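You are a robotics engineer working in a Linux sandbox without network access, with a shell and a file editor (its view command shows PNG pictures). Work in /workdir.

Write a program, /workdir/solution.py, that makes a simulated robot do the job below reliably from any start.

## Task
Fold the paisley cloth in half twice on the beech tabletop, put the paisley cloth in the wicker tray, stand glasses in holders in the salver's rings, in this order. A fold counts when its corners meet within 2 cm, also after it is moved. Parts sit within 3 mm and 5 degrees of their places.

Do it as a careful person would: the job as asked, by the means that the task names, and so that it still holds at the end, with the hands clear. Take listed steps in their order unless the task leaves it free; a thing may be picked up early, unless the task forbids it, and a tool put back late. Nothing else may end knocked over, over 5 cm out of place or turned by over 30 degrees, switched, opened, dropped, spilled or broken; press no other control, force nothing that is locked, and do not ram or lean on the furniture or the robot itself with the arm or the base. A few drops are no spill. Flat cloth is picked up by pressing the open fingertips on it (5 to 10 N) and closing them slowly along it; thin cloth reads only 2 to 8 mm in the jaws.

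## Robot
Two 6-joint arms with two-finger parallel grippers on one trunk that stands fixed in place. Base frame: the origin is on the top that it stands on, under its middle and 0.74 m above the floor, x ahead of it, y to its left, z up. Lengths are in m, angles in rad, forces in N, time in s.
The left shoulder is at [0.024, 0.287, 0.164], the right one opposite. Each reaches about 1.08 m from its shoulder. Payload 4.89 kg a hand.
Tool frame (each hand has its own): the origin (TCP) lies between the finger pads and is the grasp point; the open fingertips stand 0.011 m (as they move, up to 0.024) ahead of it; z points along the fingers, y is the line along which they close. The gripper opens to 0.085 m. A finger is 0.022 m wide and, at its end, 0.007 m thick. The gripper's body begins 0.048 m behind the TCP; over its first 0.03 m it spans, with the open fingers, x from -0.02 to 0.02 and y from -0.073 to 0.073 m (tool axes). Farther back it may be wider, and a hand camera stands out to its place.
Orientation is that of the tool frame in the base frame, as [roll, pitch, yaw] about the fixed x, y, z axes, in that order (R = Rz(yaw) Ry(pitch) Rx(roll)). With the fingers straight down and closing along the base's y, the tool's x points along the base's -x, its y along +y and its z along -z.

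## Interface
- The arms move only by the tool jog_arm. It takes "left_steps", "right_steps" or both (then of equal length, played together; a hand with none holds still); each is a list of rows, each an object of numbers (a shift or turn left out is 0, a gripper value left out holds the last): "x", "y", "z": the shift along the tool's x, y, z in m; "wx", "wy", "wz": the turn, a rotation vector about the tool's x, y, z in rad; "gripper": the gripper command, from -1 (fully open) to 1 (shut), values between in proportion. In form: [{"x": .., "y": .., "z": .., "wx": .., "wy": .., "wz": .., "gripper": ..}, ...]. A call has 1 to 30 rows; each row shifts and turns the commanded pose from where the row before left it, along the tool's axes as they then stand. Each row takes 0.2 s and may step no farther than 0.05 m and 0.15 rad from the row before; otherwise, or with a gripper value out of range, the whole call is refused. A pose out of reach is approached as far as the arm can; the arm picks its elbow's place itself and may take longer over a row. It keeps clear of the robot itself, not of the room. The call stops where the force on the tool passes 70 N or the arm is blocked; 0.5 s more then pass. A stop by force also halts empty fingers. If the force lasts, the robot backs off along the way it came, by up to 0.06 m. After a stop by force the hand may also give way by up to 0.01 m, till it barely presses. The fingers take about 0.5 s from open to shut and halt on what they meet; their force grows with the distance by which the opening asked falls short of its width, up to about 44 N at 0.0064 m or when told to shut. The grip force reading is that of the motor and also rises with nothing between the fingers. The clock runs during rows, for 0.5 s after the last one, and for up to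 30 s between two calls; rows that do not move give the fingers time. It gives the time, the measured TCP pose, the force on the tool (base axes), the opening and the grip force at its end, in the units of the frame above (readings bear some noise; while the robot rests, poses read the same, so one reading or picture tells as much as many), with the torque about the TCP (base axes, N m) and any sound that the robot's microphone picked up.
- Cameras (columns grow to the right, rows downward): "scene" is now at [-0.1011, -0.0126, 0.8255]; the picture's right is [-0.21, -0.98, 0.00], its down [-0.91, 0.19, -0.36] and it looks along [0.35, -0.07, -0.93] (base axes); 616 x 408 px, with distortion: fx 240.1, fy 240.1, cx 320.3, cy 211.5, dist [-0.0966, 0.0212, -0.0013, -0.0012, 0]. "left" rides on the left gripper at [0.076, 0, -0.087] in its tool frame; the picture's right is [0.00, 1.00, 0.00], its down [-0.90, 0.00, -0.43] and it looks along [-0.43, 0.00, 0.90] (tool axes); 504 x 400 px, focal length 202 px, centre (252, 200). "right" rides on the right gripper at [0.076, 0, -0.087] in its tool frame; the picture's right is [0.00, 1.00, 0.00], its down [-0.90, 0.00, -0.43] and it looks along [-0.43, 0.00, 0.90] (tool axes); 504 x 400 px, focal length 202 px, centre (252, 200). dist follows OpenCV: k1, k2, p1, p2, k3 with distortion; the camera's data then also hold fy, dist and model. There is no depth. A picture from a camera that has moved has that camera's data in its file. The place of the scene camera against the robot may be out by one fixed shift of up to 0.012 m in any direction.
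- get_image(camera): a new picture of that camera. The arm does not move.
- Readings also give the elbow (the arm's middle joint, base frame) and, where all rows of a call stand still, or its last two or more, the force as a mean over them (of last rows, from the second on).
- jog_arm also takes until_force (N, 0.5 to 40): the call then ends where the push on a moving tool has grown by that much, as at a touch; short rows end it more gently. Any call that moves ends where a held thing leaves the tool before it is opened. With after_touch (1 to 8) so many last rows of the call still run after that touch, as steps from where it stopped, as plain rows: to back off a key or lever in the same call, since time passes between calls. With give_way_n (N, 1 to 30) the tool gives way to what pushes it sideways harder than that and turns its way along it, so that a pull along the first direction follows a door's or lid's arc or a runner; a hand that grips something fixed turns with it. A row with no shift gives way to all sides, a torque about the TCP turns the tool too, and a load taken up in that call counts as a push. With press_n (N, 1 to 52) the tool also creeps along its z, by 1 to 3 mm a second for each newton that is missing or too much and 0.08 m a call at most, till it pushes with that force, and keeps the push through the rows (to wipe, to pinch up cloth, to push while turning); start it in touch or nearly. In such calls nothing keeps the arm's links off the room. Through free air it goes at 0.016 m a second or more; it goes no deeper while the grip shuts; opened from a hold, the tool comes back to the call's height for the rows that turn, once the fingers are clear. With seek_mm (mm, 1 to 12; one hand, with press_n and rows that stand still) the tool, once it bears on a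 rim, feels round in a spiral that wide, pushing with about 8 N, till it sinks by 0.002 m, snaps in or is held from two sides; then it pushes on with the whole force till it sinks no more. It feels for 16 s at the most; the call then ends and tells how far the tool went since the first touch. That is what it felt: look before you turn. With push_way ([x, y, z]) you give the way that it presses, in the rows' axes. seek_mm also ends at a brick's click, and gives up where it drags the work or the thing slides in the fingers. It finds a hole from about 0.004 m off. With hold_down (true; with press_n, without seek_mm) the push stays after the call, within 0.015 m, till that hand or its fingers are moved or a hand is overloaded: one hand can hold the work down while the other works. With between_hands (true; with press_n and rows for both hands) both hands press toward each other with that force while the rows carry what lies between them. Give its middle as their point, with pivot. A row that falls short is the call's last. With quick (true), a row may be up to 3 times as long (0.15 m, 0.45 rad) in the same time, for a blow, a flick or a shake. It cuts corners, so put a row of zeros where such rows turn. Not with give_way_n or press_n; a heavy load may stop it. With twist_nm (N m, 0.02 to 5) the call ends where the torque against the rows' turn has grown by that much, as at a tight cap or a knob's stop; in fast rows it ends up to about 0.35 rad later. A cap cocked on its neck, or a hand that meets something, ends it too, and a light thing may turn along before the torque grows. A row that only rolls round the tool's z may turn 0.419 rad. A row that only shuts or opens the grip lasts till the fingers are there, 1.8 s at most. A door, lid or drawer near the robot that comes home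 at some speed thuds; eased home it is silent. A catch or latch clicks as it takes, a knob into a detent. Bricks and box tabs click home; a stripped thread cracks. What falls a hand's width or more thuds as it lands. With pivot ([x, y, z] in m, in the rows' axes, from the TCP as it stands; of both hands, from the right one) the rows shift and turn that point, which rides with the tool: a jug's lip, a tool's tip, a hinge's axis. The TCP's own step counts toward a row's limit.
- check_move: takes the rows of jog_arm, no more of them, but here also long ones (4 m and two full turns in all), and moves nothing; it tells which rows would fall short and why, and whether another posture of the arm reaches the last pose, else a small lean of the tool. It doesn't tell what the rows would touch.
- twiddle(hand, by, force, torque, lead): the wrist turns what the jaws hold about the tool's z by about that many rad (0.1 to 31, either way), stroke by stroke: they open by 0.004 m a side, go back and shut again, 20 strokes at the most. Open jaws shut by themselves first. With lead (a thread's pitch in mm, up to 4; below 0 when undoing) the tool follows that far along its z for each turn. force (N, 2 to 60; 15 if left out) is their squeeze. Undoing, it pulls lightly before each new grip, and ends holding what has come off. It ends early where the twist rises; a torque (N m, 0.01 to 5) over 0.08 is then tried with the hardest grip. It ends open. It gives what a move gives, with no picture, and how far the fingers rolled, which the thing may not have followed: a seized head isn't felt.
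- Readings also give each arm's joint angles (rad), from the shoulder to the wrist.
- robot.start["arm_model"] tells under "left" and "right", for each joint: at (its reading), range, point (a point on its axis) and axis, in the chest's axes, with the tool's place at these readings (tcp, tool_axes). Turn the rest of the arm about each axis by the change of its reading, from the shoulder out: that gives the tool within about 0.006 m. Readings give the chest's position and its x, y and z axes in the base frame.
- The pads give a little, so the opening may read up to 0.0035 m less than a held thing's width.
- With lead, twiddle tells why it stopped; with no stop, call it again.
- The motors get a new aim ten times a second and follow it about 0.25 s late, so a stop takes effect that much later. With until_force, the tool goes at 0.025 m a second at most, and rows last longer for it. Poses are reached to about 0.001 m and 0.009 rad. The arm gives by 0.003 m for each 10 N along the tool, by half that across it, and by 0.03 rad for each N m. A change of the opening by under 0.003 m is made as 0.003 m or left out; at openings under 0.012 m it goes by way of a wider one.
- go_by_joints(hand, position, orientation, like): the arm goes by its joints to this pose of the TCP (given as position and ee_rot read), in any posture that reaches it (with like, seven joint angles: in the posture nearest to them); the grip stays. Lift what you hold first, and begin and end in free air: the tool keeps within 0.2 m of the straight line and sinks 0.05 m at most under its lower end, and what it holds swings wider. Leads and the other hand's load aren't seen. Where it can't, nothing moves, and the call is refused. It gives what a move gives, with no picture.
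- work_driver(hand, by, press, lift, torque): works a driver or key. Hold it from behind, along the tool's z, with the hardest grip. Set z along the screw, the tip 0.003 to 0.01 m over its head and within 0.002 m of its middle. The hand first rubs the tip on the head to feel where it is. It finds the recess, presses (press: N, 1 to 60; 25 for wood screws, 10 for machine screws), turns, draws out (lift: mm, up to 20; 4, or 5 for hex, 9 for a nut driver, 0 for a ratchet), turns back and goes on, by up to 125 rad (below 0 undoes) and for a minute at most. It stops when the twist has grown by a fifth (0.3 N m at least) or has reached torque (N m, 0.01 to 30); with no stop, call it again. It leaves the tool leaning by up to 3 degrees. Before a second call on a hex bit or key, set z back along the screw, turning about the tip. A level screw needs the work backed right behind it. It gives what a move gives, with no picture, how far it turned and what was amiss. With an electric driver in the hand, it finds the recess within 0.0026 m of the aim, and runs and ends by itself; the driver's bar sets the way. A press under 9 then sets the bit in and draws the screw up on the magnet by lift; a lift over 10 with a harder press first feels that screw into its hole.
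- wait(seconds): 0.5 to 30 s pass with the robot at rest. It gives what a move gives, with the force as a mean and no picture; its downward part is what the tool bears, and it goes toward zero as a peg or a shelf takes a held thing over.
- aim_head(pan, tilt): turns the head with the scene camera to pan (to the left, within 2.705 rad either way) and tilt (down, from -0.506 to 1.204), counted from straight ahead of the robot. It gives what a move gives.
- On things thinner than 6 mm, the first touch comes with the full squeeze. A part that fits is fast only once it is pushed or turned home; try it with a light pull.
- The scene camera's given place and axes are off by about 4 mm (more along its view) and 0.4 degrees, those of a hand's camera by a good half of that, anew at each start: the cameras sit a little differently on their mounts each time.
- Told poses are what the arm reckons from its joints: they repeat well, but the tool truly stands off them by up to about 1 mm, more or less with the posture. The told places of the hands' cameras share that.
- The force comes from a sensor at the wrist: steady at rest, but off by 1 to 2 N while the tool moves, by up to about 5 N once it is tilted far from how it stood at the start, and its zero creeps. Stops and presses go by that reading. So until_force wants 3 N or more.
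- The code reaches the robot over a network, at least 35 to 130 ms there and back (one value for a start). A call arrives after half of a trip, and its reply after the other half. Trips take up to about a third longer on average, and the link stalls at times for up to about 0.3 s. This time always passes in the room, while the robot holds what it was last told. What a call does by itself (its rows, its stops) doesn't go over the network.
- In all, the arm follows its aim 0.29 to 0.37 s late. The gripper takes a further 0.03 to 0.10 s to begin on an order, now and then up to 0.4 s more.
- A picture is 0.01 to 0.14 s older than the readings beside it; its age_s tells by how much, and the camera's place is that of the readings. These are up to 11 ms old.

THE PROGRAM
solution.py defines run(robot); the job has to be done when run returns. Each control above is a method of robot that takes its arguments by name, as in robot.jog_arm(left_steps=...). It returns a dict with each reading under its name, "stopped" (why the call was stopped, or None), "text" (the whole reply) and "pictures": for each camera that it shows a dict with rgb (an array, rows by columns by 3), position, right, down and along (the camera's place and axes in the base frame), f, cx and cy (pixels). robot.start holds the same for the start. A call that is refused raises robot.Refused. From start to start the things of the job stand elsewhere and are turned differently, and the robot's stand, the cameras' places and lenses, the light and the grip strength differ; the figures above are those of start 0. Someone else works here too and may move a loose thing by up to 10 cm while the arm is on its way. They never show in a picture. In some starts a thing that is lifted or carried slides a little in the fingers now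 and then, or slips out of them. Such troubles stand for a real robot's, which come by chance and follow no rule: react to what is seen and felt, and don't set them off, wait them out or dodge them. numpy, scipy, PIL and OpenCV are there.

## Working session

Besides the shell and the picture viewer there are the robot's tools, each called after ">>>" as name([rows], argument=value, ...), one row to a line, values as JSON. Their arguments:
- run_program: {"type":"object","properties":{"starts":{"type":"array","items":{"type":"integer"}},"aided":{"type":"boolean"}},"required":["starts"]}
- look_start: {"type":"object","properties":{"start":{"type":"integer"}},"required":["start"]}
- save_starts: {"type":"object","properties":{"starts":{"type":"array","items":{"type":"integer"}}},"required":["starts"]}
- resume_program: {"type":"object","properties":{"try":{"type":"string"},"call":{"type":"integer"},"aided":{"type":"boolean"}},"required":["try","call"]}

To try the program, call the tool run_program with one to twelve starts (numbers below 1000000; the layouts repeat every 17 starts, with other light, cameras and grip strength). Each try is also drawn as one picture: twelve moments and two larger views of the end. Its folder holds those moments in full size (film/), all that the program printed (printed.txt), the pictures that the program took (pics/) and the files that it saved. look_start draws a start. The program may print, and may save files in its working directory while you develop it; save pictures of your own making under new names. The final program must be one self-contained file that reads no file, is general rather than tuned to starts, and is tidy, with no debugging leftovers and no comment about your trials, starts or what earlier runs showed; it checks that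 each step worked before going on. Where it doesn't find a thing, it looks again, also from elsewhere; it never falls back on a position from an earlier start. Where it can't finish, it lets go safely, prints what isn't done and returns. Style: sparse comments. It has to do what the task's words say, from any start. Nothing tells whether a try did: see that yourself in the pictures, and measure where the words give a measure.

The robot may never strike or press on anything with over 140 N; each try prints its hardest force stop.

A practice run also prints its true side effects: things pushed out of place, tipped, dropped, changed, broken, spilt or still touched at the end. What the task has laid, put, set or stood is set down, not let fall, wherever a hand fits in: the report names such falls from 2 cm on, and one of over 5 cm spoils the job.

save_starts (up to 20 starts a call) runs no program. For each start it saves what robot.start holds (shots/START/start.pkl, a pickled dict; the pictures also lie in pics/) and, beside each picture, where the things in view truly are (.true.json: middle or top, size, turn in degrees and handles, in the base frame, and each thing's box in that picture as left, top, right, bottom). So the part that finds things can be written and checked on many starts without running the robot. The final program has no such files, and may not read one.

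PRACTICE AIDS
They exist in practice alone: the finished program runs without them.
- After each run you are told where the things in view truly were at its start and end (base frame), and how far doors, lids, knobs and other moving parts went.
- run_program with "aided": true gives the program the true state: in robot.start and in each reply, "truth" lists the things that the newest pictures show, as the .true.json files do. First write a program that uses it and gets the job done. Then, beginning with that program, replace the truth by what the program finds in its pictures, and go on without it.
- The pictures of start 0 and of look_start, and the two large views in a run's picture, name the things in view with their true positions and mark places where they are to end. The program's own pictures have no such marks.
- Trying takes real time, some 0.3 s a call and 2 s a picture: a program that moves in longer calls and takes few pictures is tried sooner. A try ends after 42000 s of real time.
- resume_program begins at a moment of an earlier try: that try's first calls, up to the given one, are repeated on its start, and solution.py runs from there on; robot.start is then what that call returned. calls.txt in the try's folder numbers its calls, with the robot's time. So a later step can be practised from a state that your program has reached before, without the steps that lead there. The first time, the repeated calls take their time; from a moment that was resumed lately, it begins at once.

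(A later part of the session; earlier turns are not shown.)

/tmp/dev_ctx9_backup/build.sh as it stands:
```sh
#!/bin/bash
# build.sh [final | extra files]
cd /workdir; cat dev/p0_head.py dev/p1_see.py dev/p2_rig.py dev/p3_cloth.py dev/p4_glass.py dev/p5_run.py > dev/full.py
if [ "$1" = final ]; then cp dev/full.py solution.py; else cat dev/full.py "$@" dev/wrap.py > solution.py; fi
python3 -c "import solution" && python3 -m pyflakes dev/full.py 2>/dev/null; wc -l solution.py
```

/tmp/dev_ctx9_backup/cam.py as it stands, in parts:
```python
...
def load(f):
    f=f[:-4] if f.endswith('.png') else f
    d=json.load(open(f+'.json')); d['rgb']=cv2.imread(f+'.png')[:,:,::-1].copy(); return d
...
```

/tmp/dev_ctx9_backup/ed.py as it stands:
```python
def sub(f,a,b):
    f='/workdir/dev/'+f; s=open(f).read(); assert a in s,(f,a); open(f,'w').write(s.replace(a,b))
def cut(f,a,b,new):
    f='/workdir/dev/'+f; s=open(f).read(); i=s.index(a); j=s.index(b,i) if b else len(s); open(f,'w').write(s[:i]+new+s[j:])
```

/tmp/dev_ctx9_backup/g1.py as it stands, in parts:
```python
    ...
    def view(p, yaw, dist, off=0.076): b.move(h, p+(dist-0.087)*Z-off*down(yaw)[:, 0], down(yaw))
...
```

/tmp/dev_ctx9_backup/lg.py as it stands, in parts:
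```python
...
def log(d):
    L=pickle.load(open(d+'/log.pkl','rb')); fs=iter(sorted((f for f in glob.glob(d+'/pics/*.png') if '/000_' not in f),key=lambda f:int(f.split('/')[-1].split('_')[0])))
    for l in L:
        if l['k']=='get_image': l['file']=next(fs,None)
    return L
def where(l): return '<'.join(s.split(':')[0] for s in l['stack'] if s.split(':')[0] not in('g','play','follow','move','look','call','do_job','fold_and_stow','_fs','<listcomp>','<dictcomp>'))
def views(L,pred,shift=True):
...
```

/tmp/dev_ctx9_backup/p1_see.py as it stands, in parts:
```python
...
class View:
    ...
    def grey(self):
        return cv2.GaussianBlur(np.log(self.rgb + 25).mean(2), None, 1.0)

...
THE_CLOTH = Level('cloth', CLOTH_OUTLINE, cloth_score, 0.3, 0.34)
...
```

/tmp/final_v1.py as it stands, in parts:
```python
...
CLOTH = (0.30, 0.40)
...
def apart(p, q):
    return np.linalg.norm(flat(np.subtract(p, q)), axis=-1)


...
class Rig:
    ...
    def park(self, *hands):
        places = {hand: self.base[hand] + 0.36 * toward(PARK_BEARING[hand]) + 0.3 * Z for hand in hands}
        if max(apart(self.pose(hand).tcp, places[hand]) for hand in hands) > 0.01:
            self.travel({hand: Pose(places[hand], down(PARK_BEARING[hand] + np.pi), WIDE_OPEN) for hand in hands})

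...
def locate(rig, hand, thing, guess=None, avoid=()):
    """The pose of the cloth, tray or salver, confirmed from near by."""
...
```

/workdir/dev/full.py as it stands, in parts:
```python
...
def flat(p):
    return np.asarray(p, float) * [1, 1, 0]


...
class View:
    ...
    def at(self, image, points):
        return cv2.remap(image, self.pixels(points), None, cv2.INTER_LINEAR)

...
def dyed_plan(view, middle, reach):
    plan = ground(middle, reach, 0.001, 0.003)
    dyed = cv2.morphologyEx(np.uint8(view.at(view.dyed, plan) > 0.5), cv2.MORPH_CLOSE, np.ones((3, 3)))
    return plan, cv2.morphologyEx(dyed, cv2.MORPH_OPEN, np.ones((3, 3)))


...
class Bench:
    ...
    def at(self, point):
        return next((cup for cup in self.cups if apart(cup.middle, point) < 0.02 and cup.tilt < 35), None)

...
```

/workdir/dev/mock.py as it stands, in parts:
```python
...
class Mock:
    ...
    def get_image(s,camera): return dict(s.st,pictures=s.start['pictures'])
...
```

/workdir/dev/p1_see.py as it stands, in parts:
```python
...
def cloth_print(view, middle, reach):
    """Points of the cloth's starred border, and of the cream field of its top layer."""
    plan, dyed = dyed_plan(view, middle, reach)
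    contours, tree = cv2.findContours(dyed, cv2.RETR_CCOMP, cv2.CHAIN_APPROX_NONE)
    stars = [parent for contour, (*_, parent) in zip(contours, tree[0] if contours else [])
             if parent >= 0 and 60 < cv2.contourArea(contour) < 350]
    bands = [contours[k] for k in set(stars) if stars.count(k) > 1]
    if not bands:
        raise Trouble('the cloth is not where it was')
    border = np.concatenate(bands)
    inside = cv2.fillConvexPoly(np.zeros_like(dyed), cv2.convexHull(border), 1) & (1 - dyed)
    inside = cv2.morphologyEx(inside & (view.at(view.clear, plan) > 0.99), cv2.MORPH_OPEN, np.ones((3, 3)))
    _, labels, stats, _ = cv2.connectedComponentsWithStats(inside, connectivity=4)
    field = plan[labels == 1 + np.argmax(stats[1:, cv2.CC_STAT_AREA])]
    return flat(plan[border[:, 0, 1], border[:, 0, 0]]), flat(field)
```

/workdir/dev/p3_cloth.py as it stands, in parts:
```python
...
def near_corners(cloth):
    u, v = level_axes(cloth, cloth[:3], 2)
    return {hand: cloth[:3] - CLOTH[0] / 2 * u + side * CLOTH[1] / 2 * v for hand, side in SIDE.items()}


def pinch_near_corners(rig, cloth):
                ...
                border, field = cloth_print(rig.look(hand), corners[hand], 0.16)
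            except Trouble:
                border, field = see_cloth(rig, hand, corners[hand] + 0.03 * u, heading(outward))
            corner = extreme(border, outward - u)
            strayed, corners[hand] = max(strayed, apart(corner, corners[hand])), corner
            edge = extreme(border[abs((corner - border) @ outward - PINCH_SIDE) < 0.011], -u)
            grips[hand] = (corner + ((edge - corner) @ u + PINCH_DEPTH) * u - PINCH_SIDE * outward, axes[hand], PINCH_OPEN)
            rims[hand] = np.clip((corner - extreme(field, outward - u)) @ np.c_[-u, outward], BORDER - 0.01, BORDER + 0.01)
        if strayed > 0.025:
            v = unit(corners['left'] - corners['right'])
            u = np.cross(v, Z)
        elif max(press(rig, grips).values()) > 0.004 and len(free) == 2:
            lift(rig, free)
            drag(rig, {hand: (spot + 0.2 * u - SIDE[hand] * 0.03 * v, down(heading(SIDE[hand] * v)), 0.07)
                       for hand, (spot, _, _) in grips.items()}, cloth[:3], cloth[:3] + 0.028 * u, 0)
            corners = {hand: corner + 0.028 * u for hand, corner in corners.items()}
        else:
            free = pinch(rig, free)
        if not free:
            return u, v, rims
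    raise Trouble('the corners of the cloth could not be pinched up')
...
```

```bash
cd /workdir; cat dev/tl.py | head -20; cat > dev/t71.py <<'E'
from lg import *
from tl import *
from multiprocessing import Pool
def one(d):
    try: L=log(d)
    except Exception as e: return []
    ls=[l for l in L if l['k']=='get_image' and any(s in where(l) for s in('see_cloth','pinch_near','second_fold')) ]
    vs=views(L,lambda l: any(l is m for m in ls))
    out=[]
    for l,v in zip(ls,vs):
        mid=flat(v.origin+v.axes[2]*0.03)
        plan,dyed=dyed_plan(v,mid,0.17)
        contours, tree = cv2.findContours(dyed, cv2.RETR_CCOMP, cv2.CHAIN_APPROX_NONE)
        g=v.at(v.grey,plan)
        if not contours: continue
        for c,(*_,par) in zip(contours,tree[0]):
            if par>=0 and 60<cv2.contourArea(c)<350:
                m=cv2.drawContours(np.zeros_like(dyed),[c],0,1,-1)>0
                ctr=c[:,0].mean(0).round().astype(int)
                out.append((d,l['file'],par,g[m].mean(),g[m].max(),g[c[:,0,1],c[:,0,0]].mean(),np.median(g),np.median(g[dyed>0]),*plan[ctr[1],ctr[0],:2]))
    return out
if __name__=='__main__':
    ds=sorted(glob.glob('runs/02[3456]_start*'))
    R=sum(Pool(8).map(one,ds),[])
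    pickle.dump(R,open('/tmp/stars.pkl','wb'))
    A=np.array([r[3:] for r in R]); print(len(A))
    for n,x in (('mean',A[:,0]),('max',A[:,1]),('max-rim',A[:,1]-A[:,2]),('mean-median',A[:,0]-A[:,3]),('max-median',A[:,1]-A[:,3]),('max-dyed',A[:,1]-A[:,4])):
        h,e=np.histogram(x,25); print(n); print(' '.join(f'{a:.2f}:{b}' for a,b in zip(e,h)))
E
cd dev; time python3 t71.py
```

```text
import sys,time; sys.path.insert(0,'/workdir/dev')
import cam
from cam import load,runlog,true_cups,zoom,sheet,proj
for f in ('p0_head','p1_see','p2_rig','p3_cloth','p4_glass'): exec(open(f'/workdir/dev/{f}.py').read())
def mkview(l,shift=(0,0,0)):
    d=load(l['file']); return View(d,shift,None if l['cam']=='scene' else (*l['pose'],l['w']))
def truth(l,name): return [t for t in l['truth'] if t['name']==name]
5686
mean
3.32:15 3.40:2 3.48:1 3.56:2 3.65:2 3.73:1 3.81:3 3.90:1 3.98:2 4.06:2 4.14:2 4.23:1 4.31:7 4.39:18 4.48:15 4.56:30 4.64:68 4.72:95 4.81:233 4.89:777 4.97:1681 5.06:1605 5.14:777 5.22:318 5.30:28
max
3.39:8 3.48:4 3.57:1 3.66:1 3.75:0 3.84:0 3.93:0 4.02:1 4.11:5 4.20:3 4.29:5 4.38:0 4.47:3 4.56:6 4.65:5 4.74:11 4.83:16 4.92:36 5.01:44 5.10:64 5.19:128 5.28:646 5.37:2146 5.46:1874 5.55:679
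max-rim
0.05:7 0.10:5 0.14:0 0.19:0 0.23:2 0.28:2 0.32:2 0.37:2 0.41:20 0.46:53 0.50:44 0.55:22 0.59:19 0.64:30 0.68:90 0.73:235 0.77:619 0.82:1343 0.86:1492 0.91:1031 0.95:533 1.00:119 1.04:12 1.09:1 1.14:3
mean-median
-1.77:3 -1.67:6 -1.57:8 -1.46:4 -1.36:1 -1.26:2 -1.16:4 -1.05:1 -0.95:2 -0.85:8 -0.75:6 -0.64:7 -0.54:34 -0.44:64 -0.34:94 -0.23:278 -0.13:1085 -0.03:1309 0.07:1398 0.18:768 0.28:157 0.38:214 0.48:203 0.59:26 0.69:4
max-median
-1.68:3 -1.57:2 -1.46:7 -1.35:0 -1.24:2 -1.13:0 -1.02:1 -0.91:7 -0.80:3 -0.69:5 -0.58:5 -0.47:1 -0.36:6 -0.25:17 -0.14:33 -0.03:68 0.08:78 0.19:408 0.30:1619 0.41:1416 0.52:1188 0.63:313 0.74:229 0.85:254 0.96:21
max-dyed
-1.10:3 -1.01:2 -0.92:7 -0.82:1 -0.73:1 -0.64:0 -0.54:0 -0.45:0 -0.36:4 -0.26:2 -0.17:4 -0.08:6 0.01:1 0.11:3 0.20:6 0.29:8 0.39:20 0.48:43 0.57:84 0.67:52 0.76:87 0.85:668 0.95:3543 1.04:1111 1.13:30
real	0m16.203s
user	0m29.205s
sys	0m2.473s
```

```bash
cd /workdir; cat > dev/t72.py <<'E'
from lg import *
from PIL import Image, ImageDraw
from tl import *
R=pickle.load(open('/tmp/stars.pkl','rb'))
A=np.array([r[3:] for r in R])
x=A[:,1]-A[:,3]
o=np.argsort(x)
for k in o[:70]:
    r=R[k]; print(r[1][5:],r[2],np.round(A[k],2), round(x[k],2))
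E
cd dev; python3 t72.py
```

```text
024_start219/pics/144_right.png 6 [3.33 3.39 3.34 5.07 4.43 0.32 0.12] -1.68
023_start116/pics/107_right.png 3 [3.36 3.46 3.39 5.1  4.41 0.38 0.16] -1.64
025_start102/pics/130_right.png 5 [3.37 3.53 3.41 5.14 4.64 0.31 0.12] -1.61
024_start220/pics/187_right.png 4 [3.37 3.47 3.39 4.99 4.43 0.29 0.08] -1.53
023_start104/pics/128_right.png 7 [3.36 3.46 3.39 4.98 4.37 0.26 0.06] -1.52
026_start306/pics/144_right.png 8 [3.32 3.46 3.33 4.92 4.31 0.31 0.1 ] -1.46
025_start107/pics/131_right.png 6 [3.33 3.46 3.36 4.9  4.36 0.31 0.11] -1.44
026_start310/pics/169_right.png 5 [3.34 3.47 3.39 4.9  4.49 0.26 0.07] -1.44
023_start107/pics/129_right.png 7 [3.33 3.47 3.37 4.9  4.35 0.31 0.11] -1.42
023_start108/pics/132_right.png 4 [3.38 3.51 3.42 4.93 4.34 0.29 0.09] -1.42
025_start115/pics/127_right.png 2 [3.37 3.49 3.4  4.86 4.34 0.4  0.17] -1.37
023_start115/pics/127_right.png 3 [3.36 3.5  3.39 4.86 4.34 0.35 0.16] -1.35
025_start115/pics/127_right.png 2 [3.34 3.62 3.38 4.86 4.34 0.36 0.16] -1.23
025_start103/pics/129_right.png 9 [3.34 3.69 3.39 4.89 4.44 0.26 0.06] -1.2
025_start105/pics/126_right.png 10 [3.86 4.23 3.69 5.16 4.51 0.35 0.12] -0.94
026_start308/pics/141_right.png 9 [ 3.41  4.18  3.44  5.07  4.48  0.39 -0.05] -0.89
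024_start220/pics/187_right.png 4 [3.61 4.13 3.65 4.99 4.43 0.38 0.1 ] -0.87
026_start316/pics/191_right.png 7 [4.06 4.35 3.91 5.2  4.51 0.37 0.1 ] -0.85
023_start115/pics/127_right.png 3 [3.41 4.02 3.47 4.86 4.34 0.45 0.18] -0.83
024_start218/pics/122_right.png 6 [3.37 4.19 3.43 5.01 4.4  0.32 0.12] -0.82
025_start108/pics/132_right.png 4 [3.73 4.12 3.75 4.93 4.33 0.39 0.11] -0.81
026_start319/pics/150_right.png 8 [3.6  4.25 3.71 5.05 4.37 0.46 0.19] -0.8
025_start105/pics/126_right.png 10 [3.77 4.37 3.78 5.16 4.51 0.44 0.16] -0.79
023_start108/pics/132_right.png 4 [3.69 4.19 3.74 4.93 4.34 0.4  0.12] -0.74
024_start206/pics/183_right.png 9 [3.5  4.3  3.55 5.02 4.35 0.35 0.08] -0.72
026_start317/pics/175_right.png 5 [3.91 4.33 3.94 5.02 4.37 0.39 0.11] -0.69
024_start218/pics/122_right.png 6 [3.87 4.34 3.8  5.01 4.4  0.35 0.13] -0.67
025_start103/pics/106_left.png 6 [4.39 4.63 4.18 5.27 4.66 0.29 0.13] -0.64
023_start107/pics/129_right.png 7 [3.81 4.27 3.85 4.9  4.35 0.42 0.15] -0.62
023_start103/pics/106_left.png 5 [4.44 4.66 4.24 5.27 4.67 0.29 0.13] -0.61
025_start106/pics/149_right.png 6 [4.01 4.47 3.94 5.05 4.45 0.29 0.07] -0.58
023_start103/pics/135_right.png 20 [4.33 4.61 4.1  5.15 4.5  0.31 0.03] -0.54
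023_start111/pics/161_right.png 21 [4.45 4.68 4.21 5.18 4.52 0.32 0.04] -0.5
025_start111/pics/162_right.png 21 [4.4  4.63 4.17 5.12 4.45 0.31 0.04] -0.49
025_start117/pics/130_right.png 9 [4.18 4.64 3.93 5.12 4.41 0.39 0.11] -0.48
023_start109/pics/178_right.png 5 [4.13 4.54 3.95 4.91 4.28 0.36 0.09] -0.37
026_start312/pics/138_left.png 5 [4.52 4.76 4.32 5.11 4.47 0.27 0.14] -0.35
025_start115/pics/132_right.png 5 [4.36 4.82 4.15 5.12 4.37 0.3  0.19] -0.3
024_start212/pics/229_right.png 5 [4.45 4.93 4.14 5.22 4.53 0.21 0.1 ] -0.29
025_start117/pics/107_left.png 2 [4.59 4.82 4.48 5.1  4.48 0.5  0.18] -0.28
026_start317/pics/190_right.png 12 [ 4.21  4.55  4.14  4.82  4.26  0.55 -0.09] -0.27
023_start103/pics/106_left.png 12 [4.66 5.01 4.47 5.27 4.67 0.41 0.16] -0.26
023_start107/pics/134_right.png 5 [4.39 4.92 4.11 5.17 4.47 0.26 0.15] -0.25
025_start107/pics/136_right.png 5 [4.4  4.87 4.13 5.11 4.42 0.26 0.15] -0.24
025_start103/pics/129_right.png 9 [4.07 4.65 3.99 4.89 4.44 0.29 0.06] -0.24
026_start317/pics/181_right.png 21 [4.67 4.92 4.44 5.15 4.46 0.31 0.04] -0.23
023_start116/pics/112_right.png 4 [4.45 5.05 4.24 5.27 4.57 0.28 0.17] -0.23
026_start319/pics/128_left.png 5 [4.68 4.98 4.54 5.2  4.59 0.45 0.25] -0.22
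026_start308/pics/141_right.png 9 [4.64 4.86 4.56 5.07 4.48 0.36 0.08] -0.21
025_start115/pics/105_left.png 4 [4.42 4.76 4.27 4.96 4.32 0.45 0.25] -0.19
024_start220/pics/165_left.png 6 [4.68 4.91 4.48 5.1  4.43 0.3  0.12] -0.19
023_start115/pics/132_right.png 4 [4.38 4.95 4.14 5.11 4.34 0.29 0.19] -0.17
026_start307/pics/120_left.png 6 [4.64 5.04 4.5  5.21 4.61 0.43 0.14] -0.17
024_start212/pics/238_right.png 11 [ 4.5   4.97  4.29  5.13  4.56  0.55 -0.09] -0.16
026_start308/pics/141_right.png 2 [4.68 4.91 4.46 5.07 4.48 0.27 0.02] -0.16
023_start111/pics/137_right.png 3 [4.42 4.66 4.23 4.81 4.4  0.4  0.03] -0.15
023_start111/pics/161_right.png 6 [4.48 5.03 4.16 5.18 4.52 0.22 0.11] -0.15
025_start115/pics/142_right.png 9 [ 4.31  4.63  4.14  4.78  4.25  0.63 -0.01] -0.15
024_start212/pics/248_right.png 11 [ 4.5   4.93  4.27  5.08  4.51  0.55 -0.1 ] -0.15
025_start102/pics/108_left.png 4 [4.74 5.06 4.59 5.19 4.61 0.45 0.19] -0.13
025_start104/pics/152_right.png 8 [ 4.39  4.8   4.21  4.93  4.31  0.51 -0.14] -0.13
026_start308/pics/146_right.png 19 [4.71 4.99 4.45 5.12 4.42 0.28 0.02] -0.13
024_start212/pics/229_right.png 18 [4.86 5.1  4.6  5.22 4.53 0.37 0.04] -0.12
026_start317/pics/181_right.png 18 [4.79 5.04 4.52 5.15 4.46 0.37 0.05] -0.11
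026_start317/pics/157_right.png 4 [4.55 4.8  4.35 4.91 4.38 0.4  0.03] -0.1
024_start212/pics/229_right.png 21 [4.85 5.12 4.59 5.22 4.53 0.31 0.03] -0.1
025_start104/pics/104_left.png 4 [4.57 4.94 4.41 5.03 4.41 0.38 0.14] -0.09
023_start107/pics/106_left.png 4 [4.66 5.06 4.48 5.15 4.53 0.41 0.2 ] -0.09
023_start104/pics/134_right.png 3 [4.63 5.06 4.27 5.15 4.46 0.2  0.09] -0.08
026_start310/pics/147_left.png 5 [4.73 5.13 4.48 5.22 4.6  0.4  0.17] -0.08
```

```bash
cd /workdir/dev; cp -r /workdir/dev /tmp/dev_ctx10_backup 2>/dev/null; python3 - <<'E'
from ed import *
sub('p1_see.py','''    stars = [parent for contour, (*_, parent) in zip(contours, tree[0] if contours else [])
             if parent >= 0 and 60 < cv2.contourArea(contour) < 350]
''','''    grey = view.at(view.grey, plan)

    def starlike(hole):
        x, y, width, height = cv2.boundingRect(hole)
        return 60 < cv2.contourArea(hole) < 350 and grey[y:y + height, x:x + width].max() > np.percentile(grey, 90) - 0.8
    stars = [parent for contour, (*_, parent) in zip(contours, tree[0] if contours else []) if parent >= 0 and starlike(contour)]
''')
sub('p3_cloth.py','''        if strayed > 0.025:
            v = unit''','''        if strayed > 0.025:
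            if abs(apart(*corners.values()) - CLOTH[1]) > 0.035 and len(free) == 2:
                rig.park('right')
                corners = near_corners(locate(rig, 'left', THE_CLOTH, cloth))
            v = unit''')
E
cd ..; dev/build.sh final; python3 dev/t70.py
cat > dev/t73.py <<'E'
from lg import *
from tl import *
import importlib.util
from multiprocessing import Pool
s=importlib.util.spec_from_file_location('old','/tmp/final_v1.py'); old=importlib.util.module_from_spec(s); s.loader.exec_module(old)
def one(d):
    try: L=log(d)
    except Exception as e: return []
    ls=[l for l in L if l['k']=='get_image' and any(s in where(l) for s in('see_cloth','pinch_near','second_fold')) ]
    vs=views(L,lambda l: any(l is m for m in ls))
    out=[]
    for l,v in zip(ls,vs):
        mid=flat(v.origin+v.axes[2]*0.03)
        r=[]
        for f in (old.cloth_print,cloth_print):
            try: b,fi=f(v,mid,0.17); r.append((len(b),len(fi)))
            except Exception as e: r.append(str(e))
        out.append((l['file'],where(l),r))
    return out
if __name__=='__main__':
    ds=sorted(glob.glob('runs/02[0123456]_start*'))
    R=sum(Pool(8).map(one,ds),[])
    print(len(R))
    for r in R:
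        if r[2][0]!=r[2][1]: print(r)
E
cd dev; time python3 t73.py
```

```text
1674 solution.py
[200.11719 197.0625  184.71094] [1.04381964 1.         0.94951402]
[0.0754 0.067  0.    ]
727
real	0m30.095s
user	0m51.246s
sys	0m7.998s
```

```bash
cd /workdir; cat runs/027_start5011/printed.txt; awk '$1>=255 && $1<=345' runs/027_start5011/calls.txt | awk '{printf "%s:%s:%s ", $1,$2,substr($4,1,3)}'; echo; ls runs/027_start5011/pics/*.png | sed 's/.*\///' | tr '\n' ' '; ls runs/027_start5011
```

```text
Trying again: the holder is no longer where it was.
Trying again: an arm fell short of its goal.
255:478.2:jog 256:481.9:jog 257:482.0:get 258:483.1:jog 259:485.3:jog 260:487.8:jog 261:487.9:che 262:492.8:jog 263:492.9:get 264:492.9:che 265:496.7:jog 266:496.7:get 267:502.2:che 268:502.3:che 269:502.3:che 270:502.4:che 271:505.1:jog 272:505.1:get 273:508.1:jog 274:509.0:jog 275:509.0:get 276:510.6:jog 277:510.7:get 278:513.6:jog 279:515.4:jog 280:519.1:jog 281:519.2:get 282:520.5:jog 283:522.4:jog 284:523.4:jog 285:524.3:jog 286:525.3:jog 287:526.3:jog 288:527.2:jog 289:529.2:jog 290:530.1:jog 291:531.1:jog 292:533.0:jog 293:534.0:jog 294:534.9:jog 295:536.9:jog 296:537.8:jog 297:538.8:jog 298:540.7:jog 299:541.6:jog 300:545.4:jog 301:547.5:jog 302:549.1:jog 303:550.4:jog 304:551.7:jog 305:552.7:jog 306:552.8:che 307:557.7:jog 308:557.7:get 309:557.8:che 310:561.5:jog 311:561.6:get 312:567.5:che 313:567.5:che 314:567.6:che 315:567.6:che 316:570.4:jog 317:570.4:get 318:573.5:jog 319:574.4:jog 320:574.5:get 321:576.4:jog 322:576.5:get 323:579.6:jog 324:581.4:jog 325:585.1:jog 326:585.2:get 327:586.3:jog 328:588.4:jog 329:589.4:jog 330:590.3:jog 331:593.8:jog 332:596.3:jog 333:596.4:che 334:601.3:jog 335:601.3:get 336:601.4:che 337:605.2:jog 338:605.2:get 339:611.5:che 340:611.5:che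 341:611.5:che 342:611.6:che 343:614.3:jog 344:614.4:get 345:617.1:jog 
000_left.png 000_right.png 000_scene.png 004_scene.png 009_left.png 013_left.png 016_left.png 020_left.png 024_left.png 025_scene.png 029_left.png 032_left.png 036_left.png 040_left.png 044_left.png 047_left.png 051_left.png 055_left.png 056_scene.png 060_left.png 063_left.png 067_left.png 071_left.png 079_right.png 083_right.png 086_right.png 090_right.png 094_right.png 098_left.png 099_right.png 106_left.png 107_right.png 111_left.png 112_right.png 118_left.png 121_right.png 134_right.png 140_right.png 145_right.png 155_right.png 165_right.png 172_left.png 176_left.png 185_right.png 195_left.png 198_left.png 201_left.png 208_left.png 211_left.png 213_left.png 221_left.png 224_left.png 234_left.png 237_left.png 239_left.png 243_left.png 250_left.png 253_left.png 260_left.png 263_left.png 265_left.png 269_left.png 276_left.png 279_left.png 286_left.png 289_left.png 291_left.png 295_left.png 302_left.png 305_left.png 311_left.png 314_left.png 316_left.png 321_left.png 349_left.png 352_left.png 358_left.png 361_left.png 364_left.png 368_left.png 377_left.png 380_left.png 387_left.png 390_left.png 392_left.png 396_left.png 402_left.png 406_left.png 412_left.png 415_left.png 417_left.png 421_left.png 428_left.png 431_left.png calls.txt
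film
film.png
pics
printed.txt
solution.py
```

```bash
cd /workdir; python3 - <<'E'
from PIL import Image, ImageDraw
d='runs/027_start5011/pics/'
fs=['302','305','311','314','316','321','349','352','358']
im=Image.new('RGB',(504*3,1200))
for k,f in enumerate(fs):
    i=Image.open(d+f+'_left.png').convert('RGB'); ImageDraw.Draw(i).text((4,4),f,fill=(0,255,0)); im.paste(i,(504*(k%3),400*(k//3)))
im.save('/tmp/m.png')
E
```

```text
(no output)
```

View /tmp/m.png

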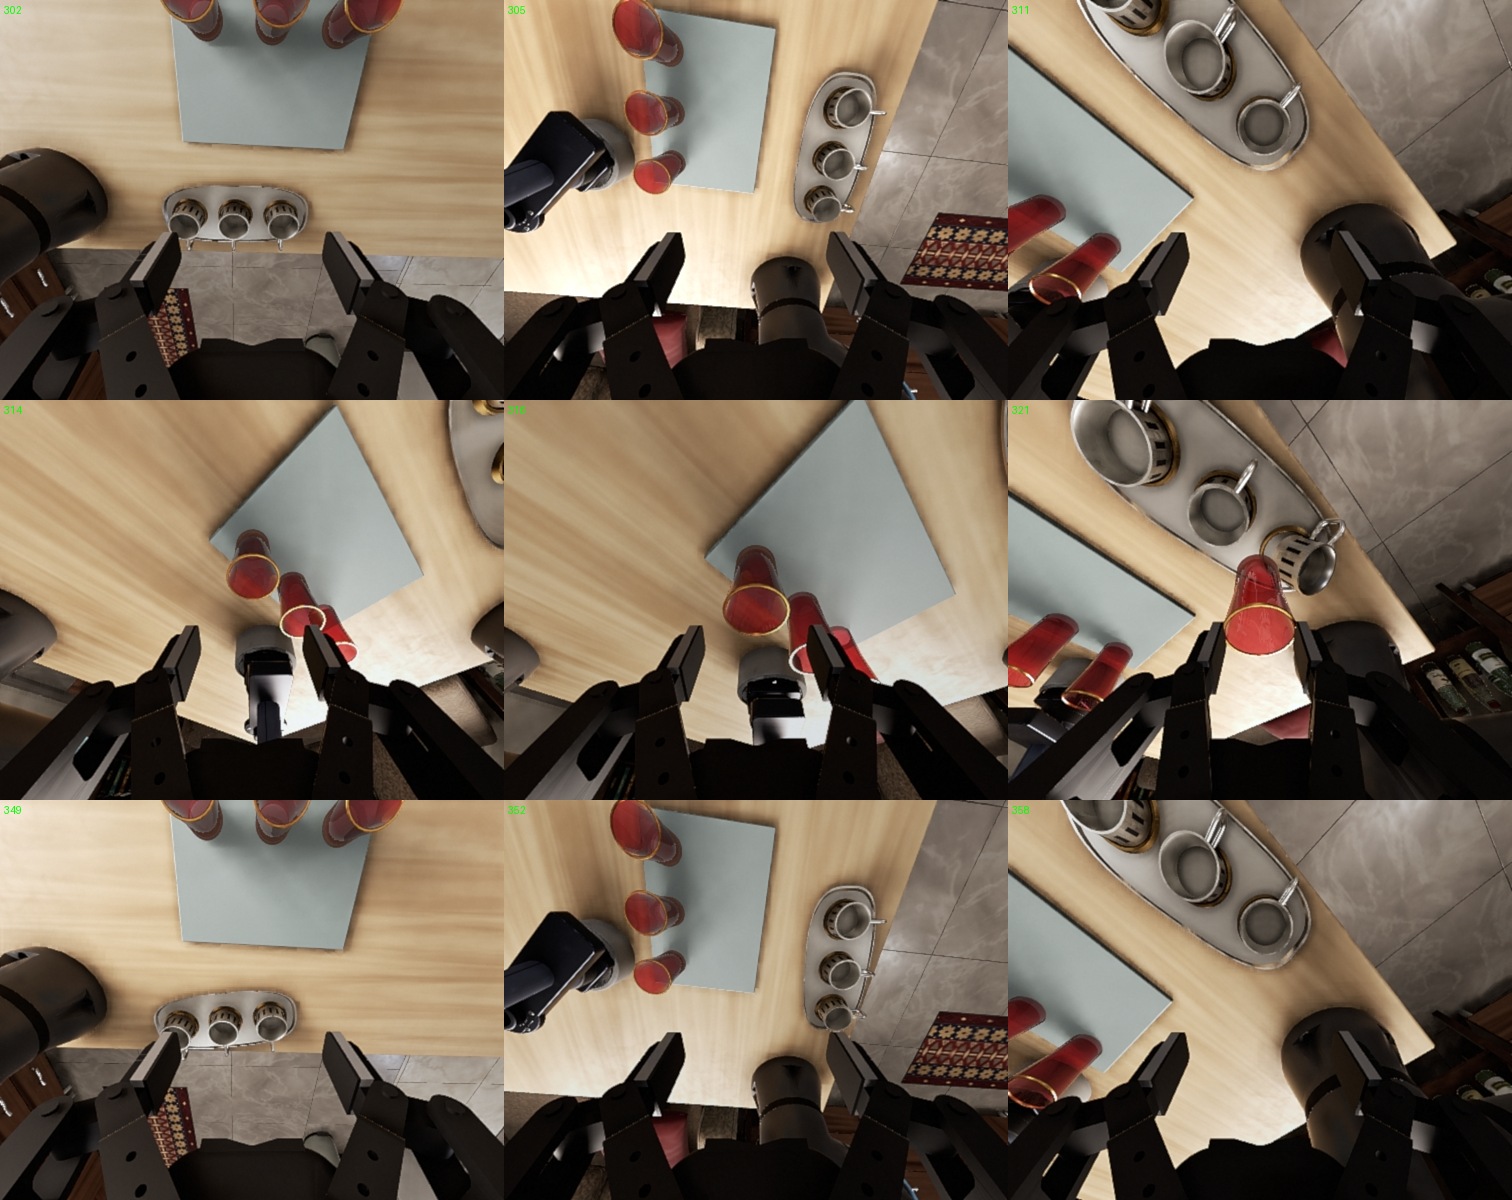

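```bash
cd /workdir; cp solution.py /tmp/final_v2.py; cat > solution.py <<'E'
import numpy as np
def show(r):
    print({k: r[k] for k in ('time','stopped','left_position','left_ee_rot','left_force','left_grip_width','left_joint angles') if k in r})
    print(r['text'][:500])
    t = r.get('truth') or []
    if isinstance(t, dict): t = t['things']
    for x in t:
        if any(n in x['name'] for n in ('glass','holder','salver')): print({k:v for k,v in x.items() if k not in ('box','size')})
def run(robot):
    show(robot.start)
    show(robot.get_image(camera='left'))
E
python3 - <<'E'
from PIL import Image, ImageDraw
d='/workdir/runs/027_start5011/pics/'
fs=['321','368','396','421']
im=Image.new('RGB',(1400,1100))
for k,f in enumerate(fs):
    i=Image.open(d+f+'_left.png').convert('RGB').crop((110,60,390,280)).resize((700,550),3); ImageDraw.Draw(i).text((4,4),f,fill=(0,255,0)); im.paste(i,(700*(k%2),550*(k//2)))
im.save('/tmp/m.png')
E
cat runs/027_start5011/pics/321_left.json; echo; cat runs/027_start5011/pics/368_left.json
```

```text
{"position": [0.3248, -0.2915, 0.2032], "right": [0.0057, -1.0, -0.0085], "down": [-0.7929, -0.0097, 0.6093], "along": [-0.6094, 0.0033, -0.7929], "f": 202.4, "cx": 252.0, "cy": 200.0, "age_s": 0.039}
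{"position": [0.3294, -0.3197, 0.2019], "right": [-0.0011, -1.0, -0.0073], "down": [-0.7936, -0.0036, 0.6085], "along": [-0.6085, 0.0064, -0.7935], "f": 202.4, "cx": 252.0, "cy": 200.0, "age_s": 0.028}
```

View /tmp/m.png

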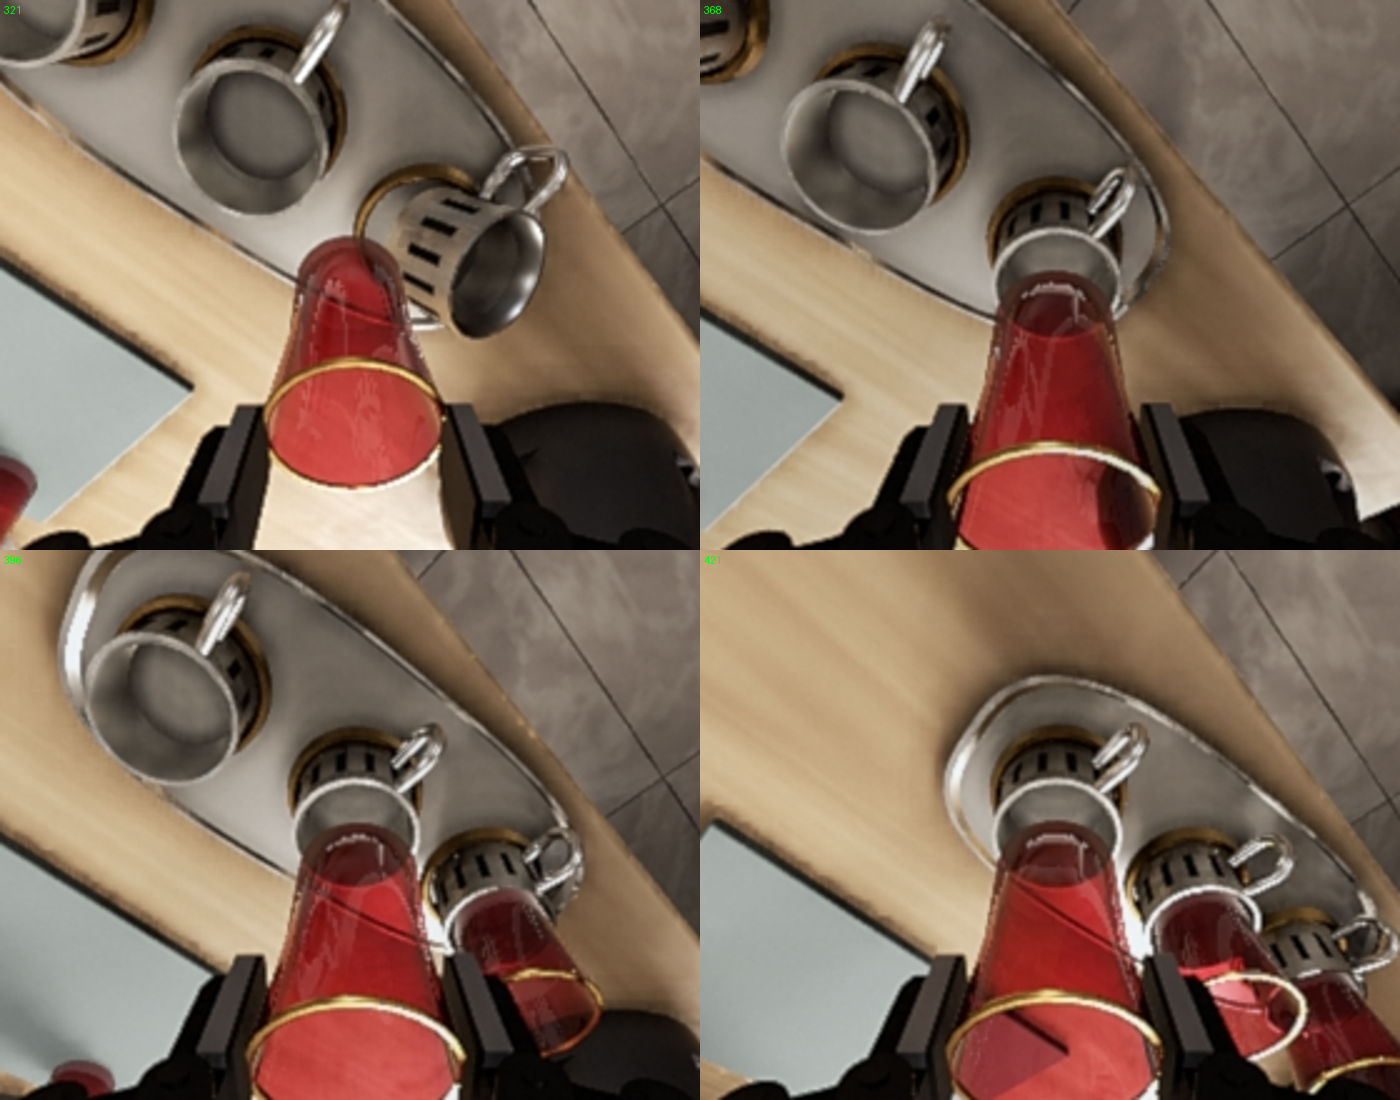

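>>> resume_program(try="027_start5011", call=280, aided=true)

```text
start 5011: the program ran to its end; ended at 519 s after 1 calls; force stops 0; side effects: tea ruby2 is still touched; picture: runs/029_start5011/film.png
truly, at the start (base frame, m): paisley cloth middle [0.398, 0.139, 0.001], its own corners [[0.461, -0.112, 0.001], [0.65, 0.123, 0.001], [0.338, 0.379, 0.001], [0.15, 0.144, 0.001]], 100% lying open; beech tabletop top [0.212, 0.141, 0.0], turned -45.0 degrees; bread tray top [0.668, 0.293, 0.005], turned 46.0 degrees; tea salver middle [0.28, -0.238, 0.006], turned 46.0 degrees; silver glass holder middle [0.144, -0.15, 0.029], turned 44.0 degrees; ruby glass middle [0.08, -0.083, 0.047], turned 44.0 degrees; silver glass holder middle [0.198, -0.097, 0.029], turned 44.0 degrees; ruby glass middle [0.134, -0.031, 0.047], turned 44.0 degrees; silver glass holder middle [0.252, -0.045, 0.029], turned 44.0 degrees; ruby glass middle [0.188, 0.021, 0.047], turned 44.0 degrees; wicker tray middle [0.668, 0.293, 0.018], turned 46.0 degrees
truly, at the end (base frame, m): tea salver middle [0.278, -0.259, 0.006], turned 53.0 degrees; silver glass holder middle [0.333, -0.206, 0.025], turned 51.0 degrees; ruby glass middle [0.08, -0.083, 0.047], turned 44.0 degrees; silver glass holder middle [0.288, -0.267, 0.025], turned 51.0 degrees; ruby glass middle [0.134, -0.031, 0.047], turned 44.0 degrees; silver glass holder middle [0.245, -0.338, 0.028], turned 49.0 degrees; ruby glass middle [0.229, -0.29, 0.075], turned 37.0 degrees; tea glass board middle [0.169, -0.067, 0.004], turned 44.0 degrees
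209, 0.005], 'left_force': [-0.2, 3.0, 1.4], 'left_grip_width': 0.0449, 'left_joint angles': [1.089, 0.663, 0.0, 1.215, 1.773, 1.388, -2.058]}
time: 519.1
left_position: [0.2314, -0.2914, 0.1332]
left_ee_rot: [-3.135, 0.209, 0.005]
left_force: [-0.2, 3.0, 1.4]
left_torque: [0.25, -0.04, 0.02]
left_grip_width: 0.0449
left_finger_force: 40.4
left_joint angles: [1.089, 0.663, 0.0, 1.215, 1.773, 1.388, -2.058]
left_elbow: [0.175, 0.1852, 0.4988]
right_position: [-0.2265, -0.6364, 0.3037]
right_ee_rot: [-3.136, 0.002, 0.644]
right_force: [0.0, -0.4, 0.4]
right_torque: [0.06, -0.01, 0.0]
right_grip_width: 0.0853
right_finger_force: 0.1
right
{'name': 'tea salver', 'centre': [0.278, -0.259, 0.006], 'yaw': 53.0, 'tilt': 0, 'foot_top_z': [0.0, 0.011]}
{'name': 'silver glass holder', 'centre': [0.333, -0.206, 0.025], 'yaw': 51.0, 'tilt': 0, 'foot_top_z': [0.004, 0.046]}
{'name': 'ruby glass', 'centre': [0.08, -0.083, 0.047], 'yaw': 44.0, 'tilt': 0, 'foot_top_z': [0.008, 0.086]}
{'name': 'silver glass holder', 'centre': [0.288, -0.267, 0.025], 'yaw': 51.0, 'tilt': 0, 'foot_top_z': [0.004, 0.046]}
{'name': 'ruby glass', 'centre': [0.134, -0.031, 0.047], 'yaw': 44.0, 'tilt': 0, 'foot_top_z': [0.008, 0.086]}
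{'name': 'silver glass holder', 'centre': [0.245, -0.338, 0.028], 'yaw': 49.0, 'tilt': 34, 'foot_top_z': [-0.013, 0.069]}
{'name': 'ruby glass', 'centre': [0.229, -0.29, 0.075], 'yaw': 37.0, 'tilt': 2, 'foot_top_z': [0.035, 0.115]}
{'name': 'tea glass board', 'centre': [0.169, -0.067, 0.004], 'yaw': 44.0, 'tilt': 0, 'foot_top_z': [0.0, 0.008]}
{'stopped': None}
taken
{'name': 'tea salver', 'centre': [0.278, -0.259, 0.006], 'yaw': 53.0, 'tilt': 0, 'foot_top_z': [0.0, 0.011]}
{'name': 'silver glass holder', 'centre': [0.333, -0.206, 0.025], 'yaw': 51.0, 'tilt': 0, 'foot_top_z': [0.004, 0.046]}
{'name': 'ruby glass', 'centre': [0.08, -0.083, 0.047], 'yaw': 44.0, 'tilt': 0, 'foot_top_z': [0.008, 0.086]}
{'name': 'silver glass holder', 'centre': [0.288, -0.267, 0.025], 'yaw': 51.0, 'tilt': 0, 'foot_top_z': [0.004, 0.046]}
{'name': 'ruby glass', 'centre': [0.134, -0.031, 0.047], 'yaw': 44.0, 'tilt': 0, 'foot_top_z': [0.008, 0.086]}
{'name': 'silver glass holder', 'centre': [0.245, -0.338, 0.028], 'yaw': 49.0, 'tilt': 34, 'foot_top_z': [-0.013, 0.069]}
{'name': 'ruby glass', 'centre': [0.229, -0.29, 0.075], 'yaw': 37.0, 'tilt': 2, 'foot_top_z': [0.035, 0.115]}
{'name': 'tea glass board', 'centre': [0.169, -0.067, 0.004], 'yaw': 44.0, 'tilt': 0, 'foot_top_z': [0.0, 0.008]}
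```

```bash
cd /workdir; cp /tmp/final_v2.py solution.py; cat > dev/t74.py <<'E'
from lg import *
for d in sorted(glob.glob('runs/0[12]*_start*')):
    try: L=pickle.load(open(d+'/log.pkl','rb'))
    except Exception: continue
    st={}; prev=None
    for i,l in enumerate(L):
        if l.get('stopped') and 'left the tool' in l['stopped'] and 'stack' in l and any('transfer' in s for s in l['stack']) and st.get('left_grip_width',0)>0.03 and l.get('left_grip_width',1)<0.03:
            print(d[5:],'DROP',l['n'],where(l),l['stopped'][:90],'from',np.round(st['left_position'],3),'to',np.round(l['left_position'],3),'dt',round(l['time']-st['time'],1))
        if l['k']=='ret' and l['name']=='fit_held':
            o=l['out']; top=np.array(o['top']); dz=st['left_position'][2]-top[2]
            if dz>0.001 or o['axis'][2]<0.99 or o['score']<0.5: print(d[5:],'slid',st['n'],o['kind'],'tcp-top mm',round(1000*dz,1),'tilt',round(np.degrees(np.arccos(o['axis'][2]))),'score',round(o['score'],2))
        if l['k'] in('jog_arm',): st.update(l)
E
cd dev; python3 t74.py
```

```text
Traceback (most recent call last):
  File "/workdir/dev/t74.py", line 9, in <module>
    if l['k']=='ret' and l['name']=='fit_held':
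       ~^^^^^
KeyError: 'k'
```

```bash
cd /workdir/dev; sed -i "s/l\['k'\]/l.get('k')/g" t74.py; python3 t74.py
```

```text
014_start0 slid 239 glass tcp-top mm -4.0 tilt 20 score 0.75
015_start4 slid 599 holder tcp-top mm -2.6 tilt 11 score 0.73
020_start2 DROP 937 transfer<persist stopped in row 6 (left hand): the held thing left the tool; the commanded pose is now the  from [-0.004 -0.172  0.079] to [ 0.055 -0.2    0.131] dt 1.6
021_start102 slid 482 glass tcp-top mm 7.5 tilt 90 score 0.79
021_start109 slid 336 holder tcp-top mm -7.6 tilt 12 score 0.43
021_start110 slid 254 holder tcp-top mm 16.5 tilt 21 score 0.29
026_start306 slid 207 holder tcp-top mm -7.4 tilt 11 score 0.47
026_start306 slid 348 glass tcp-top mm 2.1 tilt 1 score 1.13
026_start319 slid 246 holder tcp-top mm 1.0 tilt 6 score 0.91
```

```bash
cd /workdir/dev; cat > t75.py <<'E'
from lg import *
n=0; D=[]
for d in sorted(glob.glob('runs/0[12]*_start*')):
    try: L=pickle.load(open(d+'/log.pkl','rb'))
    except Exception: continue
    st={}; k=0
    for i,l in enumerate(L):
        if l.get('stopped') and 'left the tool' in l['stopped'] and 'stack' in l and any('transfer' in s for s in l['stack']) and 'transfer<persist'==where(l) and l.get('left_grip_width',1)<0.04:
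            print(d[5:],'DROP',l['n'],where(l),l['stopped'][:60],l['left_grip_width'])
        if l.get('k')=='ret' and l['name']=='fit_held':
            o=l['out']; top=np.array(o['top']); D.append((o['kind'],round(1000*(st['left_position'][2]-top[2]),1),d[5:],st['n'])); k+=1
        if l.get('k') in('jog_arm',): st.update(l)
    n+=k>0
print(n,len(D))
for kind in('glass','holder'):
    x=np.array([a[1] for a in D if a[0]==kind]); h,e=np.histogram(x,np.arange(-12,20,1)); print(kind,' '.join(f'{a}:{b}' for a,b in zip(e,h) if b))
print([a for a in D if a[1]>-2.5])
E
python3 t75.py; grep -l "" ../runs/02[0-7]_start*/printed.txt | xargs grep -H "Trying again\|Stopped" | sed 's/.*runs\///; s/\/printed.txt//' | cut -c1-150
```

```text
020_start2 DROP 937 transfer<persist stopped in row 6 (left hand): the held thing left the tool;  0.0
42 260
glass -11:1 -9:1 -8:3 -7:12 -6:39 -5:44 -4:20 -3:1 -1:1 2:1 7:1
holder -8:2 -6:7 -5:44 -4:39 -3:16 -2:9 -1:4 0:1 1:1 16:1
[('holder', np.float64(0.2), '015_start2', 280), ('holder', np.float64(-1.6), '015_start2', 747), ('holder', np.float64(-1.5), '016_start2', 268), ('holder', np.float64(-2.3), '020_start2', 133), ('holder', np.float64(-1.6), '020_start4', 85), ('holder', np.float64(-2.0), '020_start4', 247), ('holder', np.float64(-0.9), '021_start102', 198), ('glass', np.float64(7.5), '021_start102', 482), ('holder', np.float64(-1.8), '021_start103', 234), ('holder', np.float64(-2.2), '021_start109', 288), ('holder', np.float64(16.5), '021_start110', 254), ('holder', np.float64(-0.6), '024_start208', 253), ('holder', np.float64(-2.4), '024_start208', 313), ('holder', np.float64(-2.1), '024_start210', 229), ('holder', np.float64(-0.6), '024_start210', 299), ('holder', np.float64(-1.8), '024_start212', 267), ('holder', np.float64(-1.3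), '024_start213', 289), ('holder', np.float64(-2.0), '024_start215', 262), ('glass', np.float64(-0.2), '026_start306', 324), ('glass', np.float64(2.1), '026_start306', 348), ('holder', np.float64(-2.2), '026_start314', 216), ('holder', np.float64(-1.4), '026_start315', 244), ('holder', np.float64(-0.5), '026_start316', 234), ('holder', np.float64(1.0), '026_start319', 246)]
020_start1:Stopped: the corners of the second fold do not meet. Not done: folding the cloth and laying it in the tray; standing the glasses in the rin
020_start13:Stopped: the right hand cannot get a view of the place. Not done: folding the cloth and laying it in the tray; standing the glasses in the
020_start2:Trying again: no way was found to move the glass.
020_start2:Trying again: a move was stopped: stopped in row 6 (left hand): the held thing left the tool; the commanded pose is now the measured one.
020_start2:Trying again: no way was found to move the glass.
020_start2:Trying again: no way was found to move the glass.
020_start2:Trying again: no way was found to move the glass.
020_start2:Trying again: no way was found to move the glass.
020_start2:Trying again: no way was found to move the glass.
020_start2:Trying again: no way was found to move the glass.
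020_start2:Trying again: no way was found to move the glass.
020_start2:Trying again: no way was found to move the glass.
020_start2:Trying again: no way was found to move the glass.
020_start2:Trying again: no way was found to move the glass.
020_start2:Trying again: no way was found to move the glass.
020_start2:Trying again: no way was found to move the glass.
020_start2:Trying again: no way was found to move the glass.
020_start2:Trying again: no way was found to move the glass.
020_start2:Trying again: no way was found to move the glass.
020_start2:Trying again: no way was found to move the glass.
020_start2:Trying again: no way was found to move the glass.
020_start2:Stopped: the cups could not all be put in place. Not done: standing the glasses in the rings.
020_start4:Trying again: no way was found to move the holder.
020_start4:Trying again: no way was found to move the holder.
020_start4:Trying again: no way was found to move the holder.
020_start4:Trying again: no way was found to move the holder.
020_start4:Trying again: no way was found to move the holder.
020_start4:Trying again: no way was found to move the holder.
020_start4:Trying again: no way was found to move the holder.
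020_start4:Trying again: no way was found to move the holder.
020_start4:Trying again: no way was found to move the holder.
020_start4:Trying again: no way was found to move the holder.
020_start4:Trying again: no way was found to move the holder.
020_start4:Trying again: no way was found to move the holder.
020_start4:Trying again: no way was found to move the holder.
020_start4:Trying again: no way was found to move the holder.
020_start4:Trying again: no way was found to move the holder.
020_start4:Trying again: no way was found to move the holder.
020_start4:Trying again: no way was found to move the holder.
020_start4:Trying again: no way was found to move the holder.
020_start4:Trying again: no way was found to move the holder.
020_start4:Stopped: the cups could not all be put in place. Not done: standing the glasses in the rings.
021_start102:Trying again: DROPPED ON PURPOSE.
021_start102:Stopped: the salver was not found. Not done: standing the glasses in the rings.
021_start103:Trying again: DROPPED ON PURPOSE.
021_start104:Stopped: the salver was not found. Not done: standing the glasses in the rings.
021_start108:Trying again: DROPPED ON PURPOSE.
021_start109:Trying again: the holder is no longer where it was.
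021_start109:Trying again: the fingers met something on their way down.
021_start109:Trying again: DROPPED ON PURPOSE.
021_start109:Trying again: an arm fell short of its goal.
021_start112:Stopped: an arm fell short of its goal. Not done: standing the glasses in the rings.
021_start115:Stopped: an arm fell short of its goal. Not done: standing the glasses in the rings.
023_start105:3 Stopped: the cloth could not be clamped at the table's edge. Not done: folding the cloth and laying it in the tray; standing the glasse
023_start108:6 Stopped: the cloth could not be clamped at the table's edge. Not done: folding the cloth and laying it in the tray; standing the glasse
023_start109:Stopped: an arm fell short of its goal. Not done: folding the cloth and laying it in the tray; standing the glasses in the rings.
023_start115:8 Stopped: the cloth could not be clamped at the table's edge. Not done: folding the cloth and laying it in the tray; standing the glasse
023_start116:9 Stopped: the cloth could not be clamped at the table's edge. Not done: folding the cloth and laying it in the tray; standing the glasse
024_start207:Trying again: the holder is no longer where it was.
024_start210:Trying again: the holder is no longer where it was.
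024_start215:Trying again: the holder is no longer where it was.
024_start216:Trying again: the holder is no longer where it was.
026_start306:Trying again: the holder is no longer where it was.
026_start306:Trying again: the holder is no longer where it was.
026_start317:Trying again: the holder is no longer where it was.
026_start318:Trying again: the holder is no longer where it was.
027_start5000:Stopped: an arm fell short of its goal. Not done: folding the cloth and laying it in the tray; standing the glasses in the rings.
027_start5002:Trying again: the holder is no longer where it was.
027_start5007:Trying again: the glass is no longer where it was.
027_start5009:Trying again: the glass is no longer where it was.
027_start5009:Trying again: a move was stopped: stopped in row 6 (left hand): the held thing left the tool; the commanded pose is now the measured one
027_start5011:Trying again: the holder is no longer where it was.
027_start5011:Trying again: an arm fell short of its goal.
```

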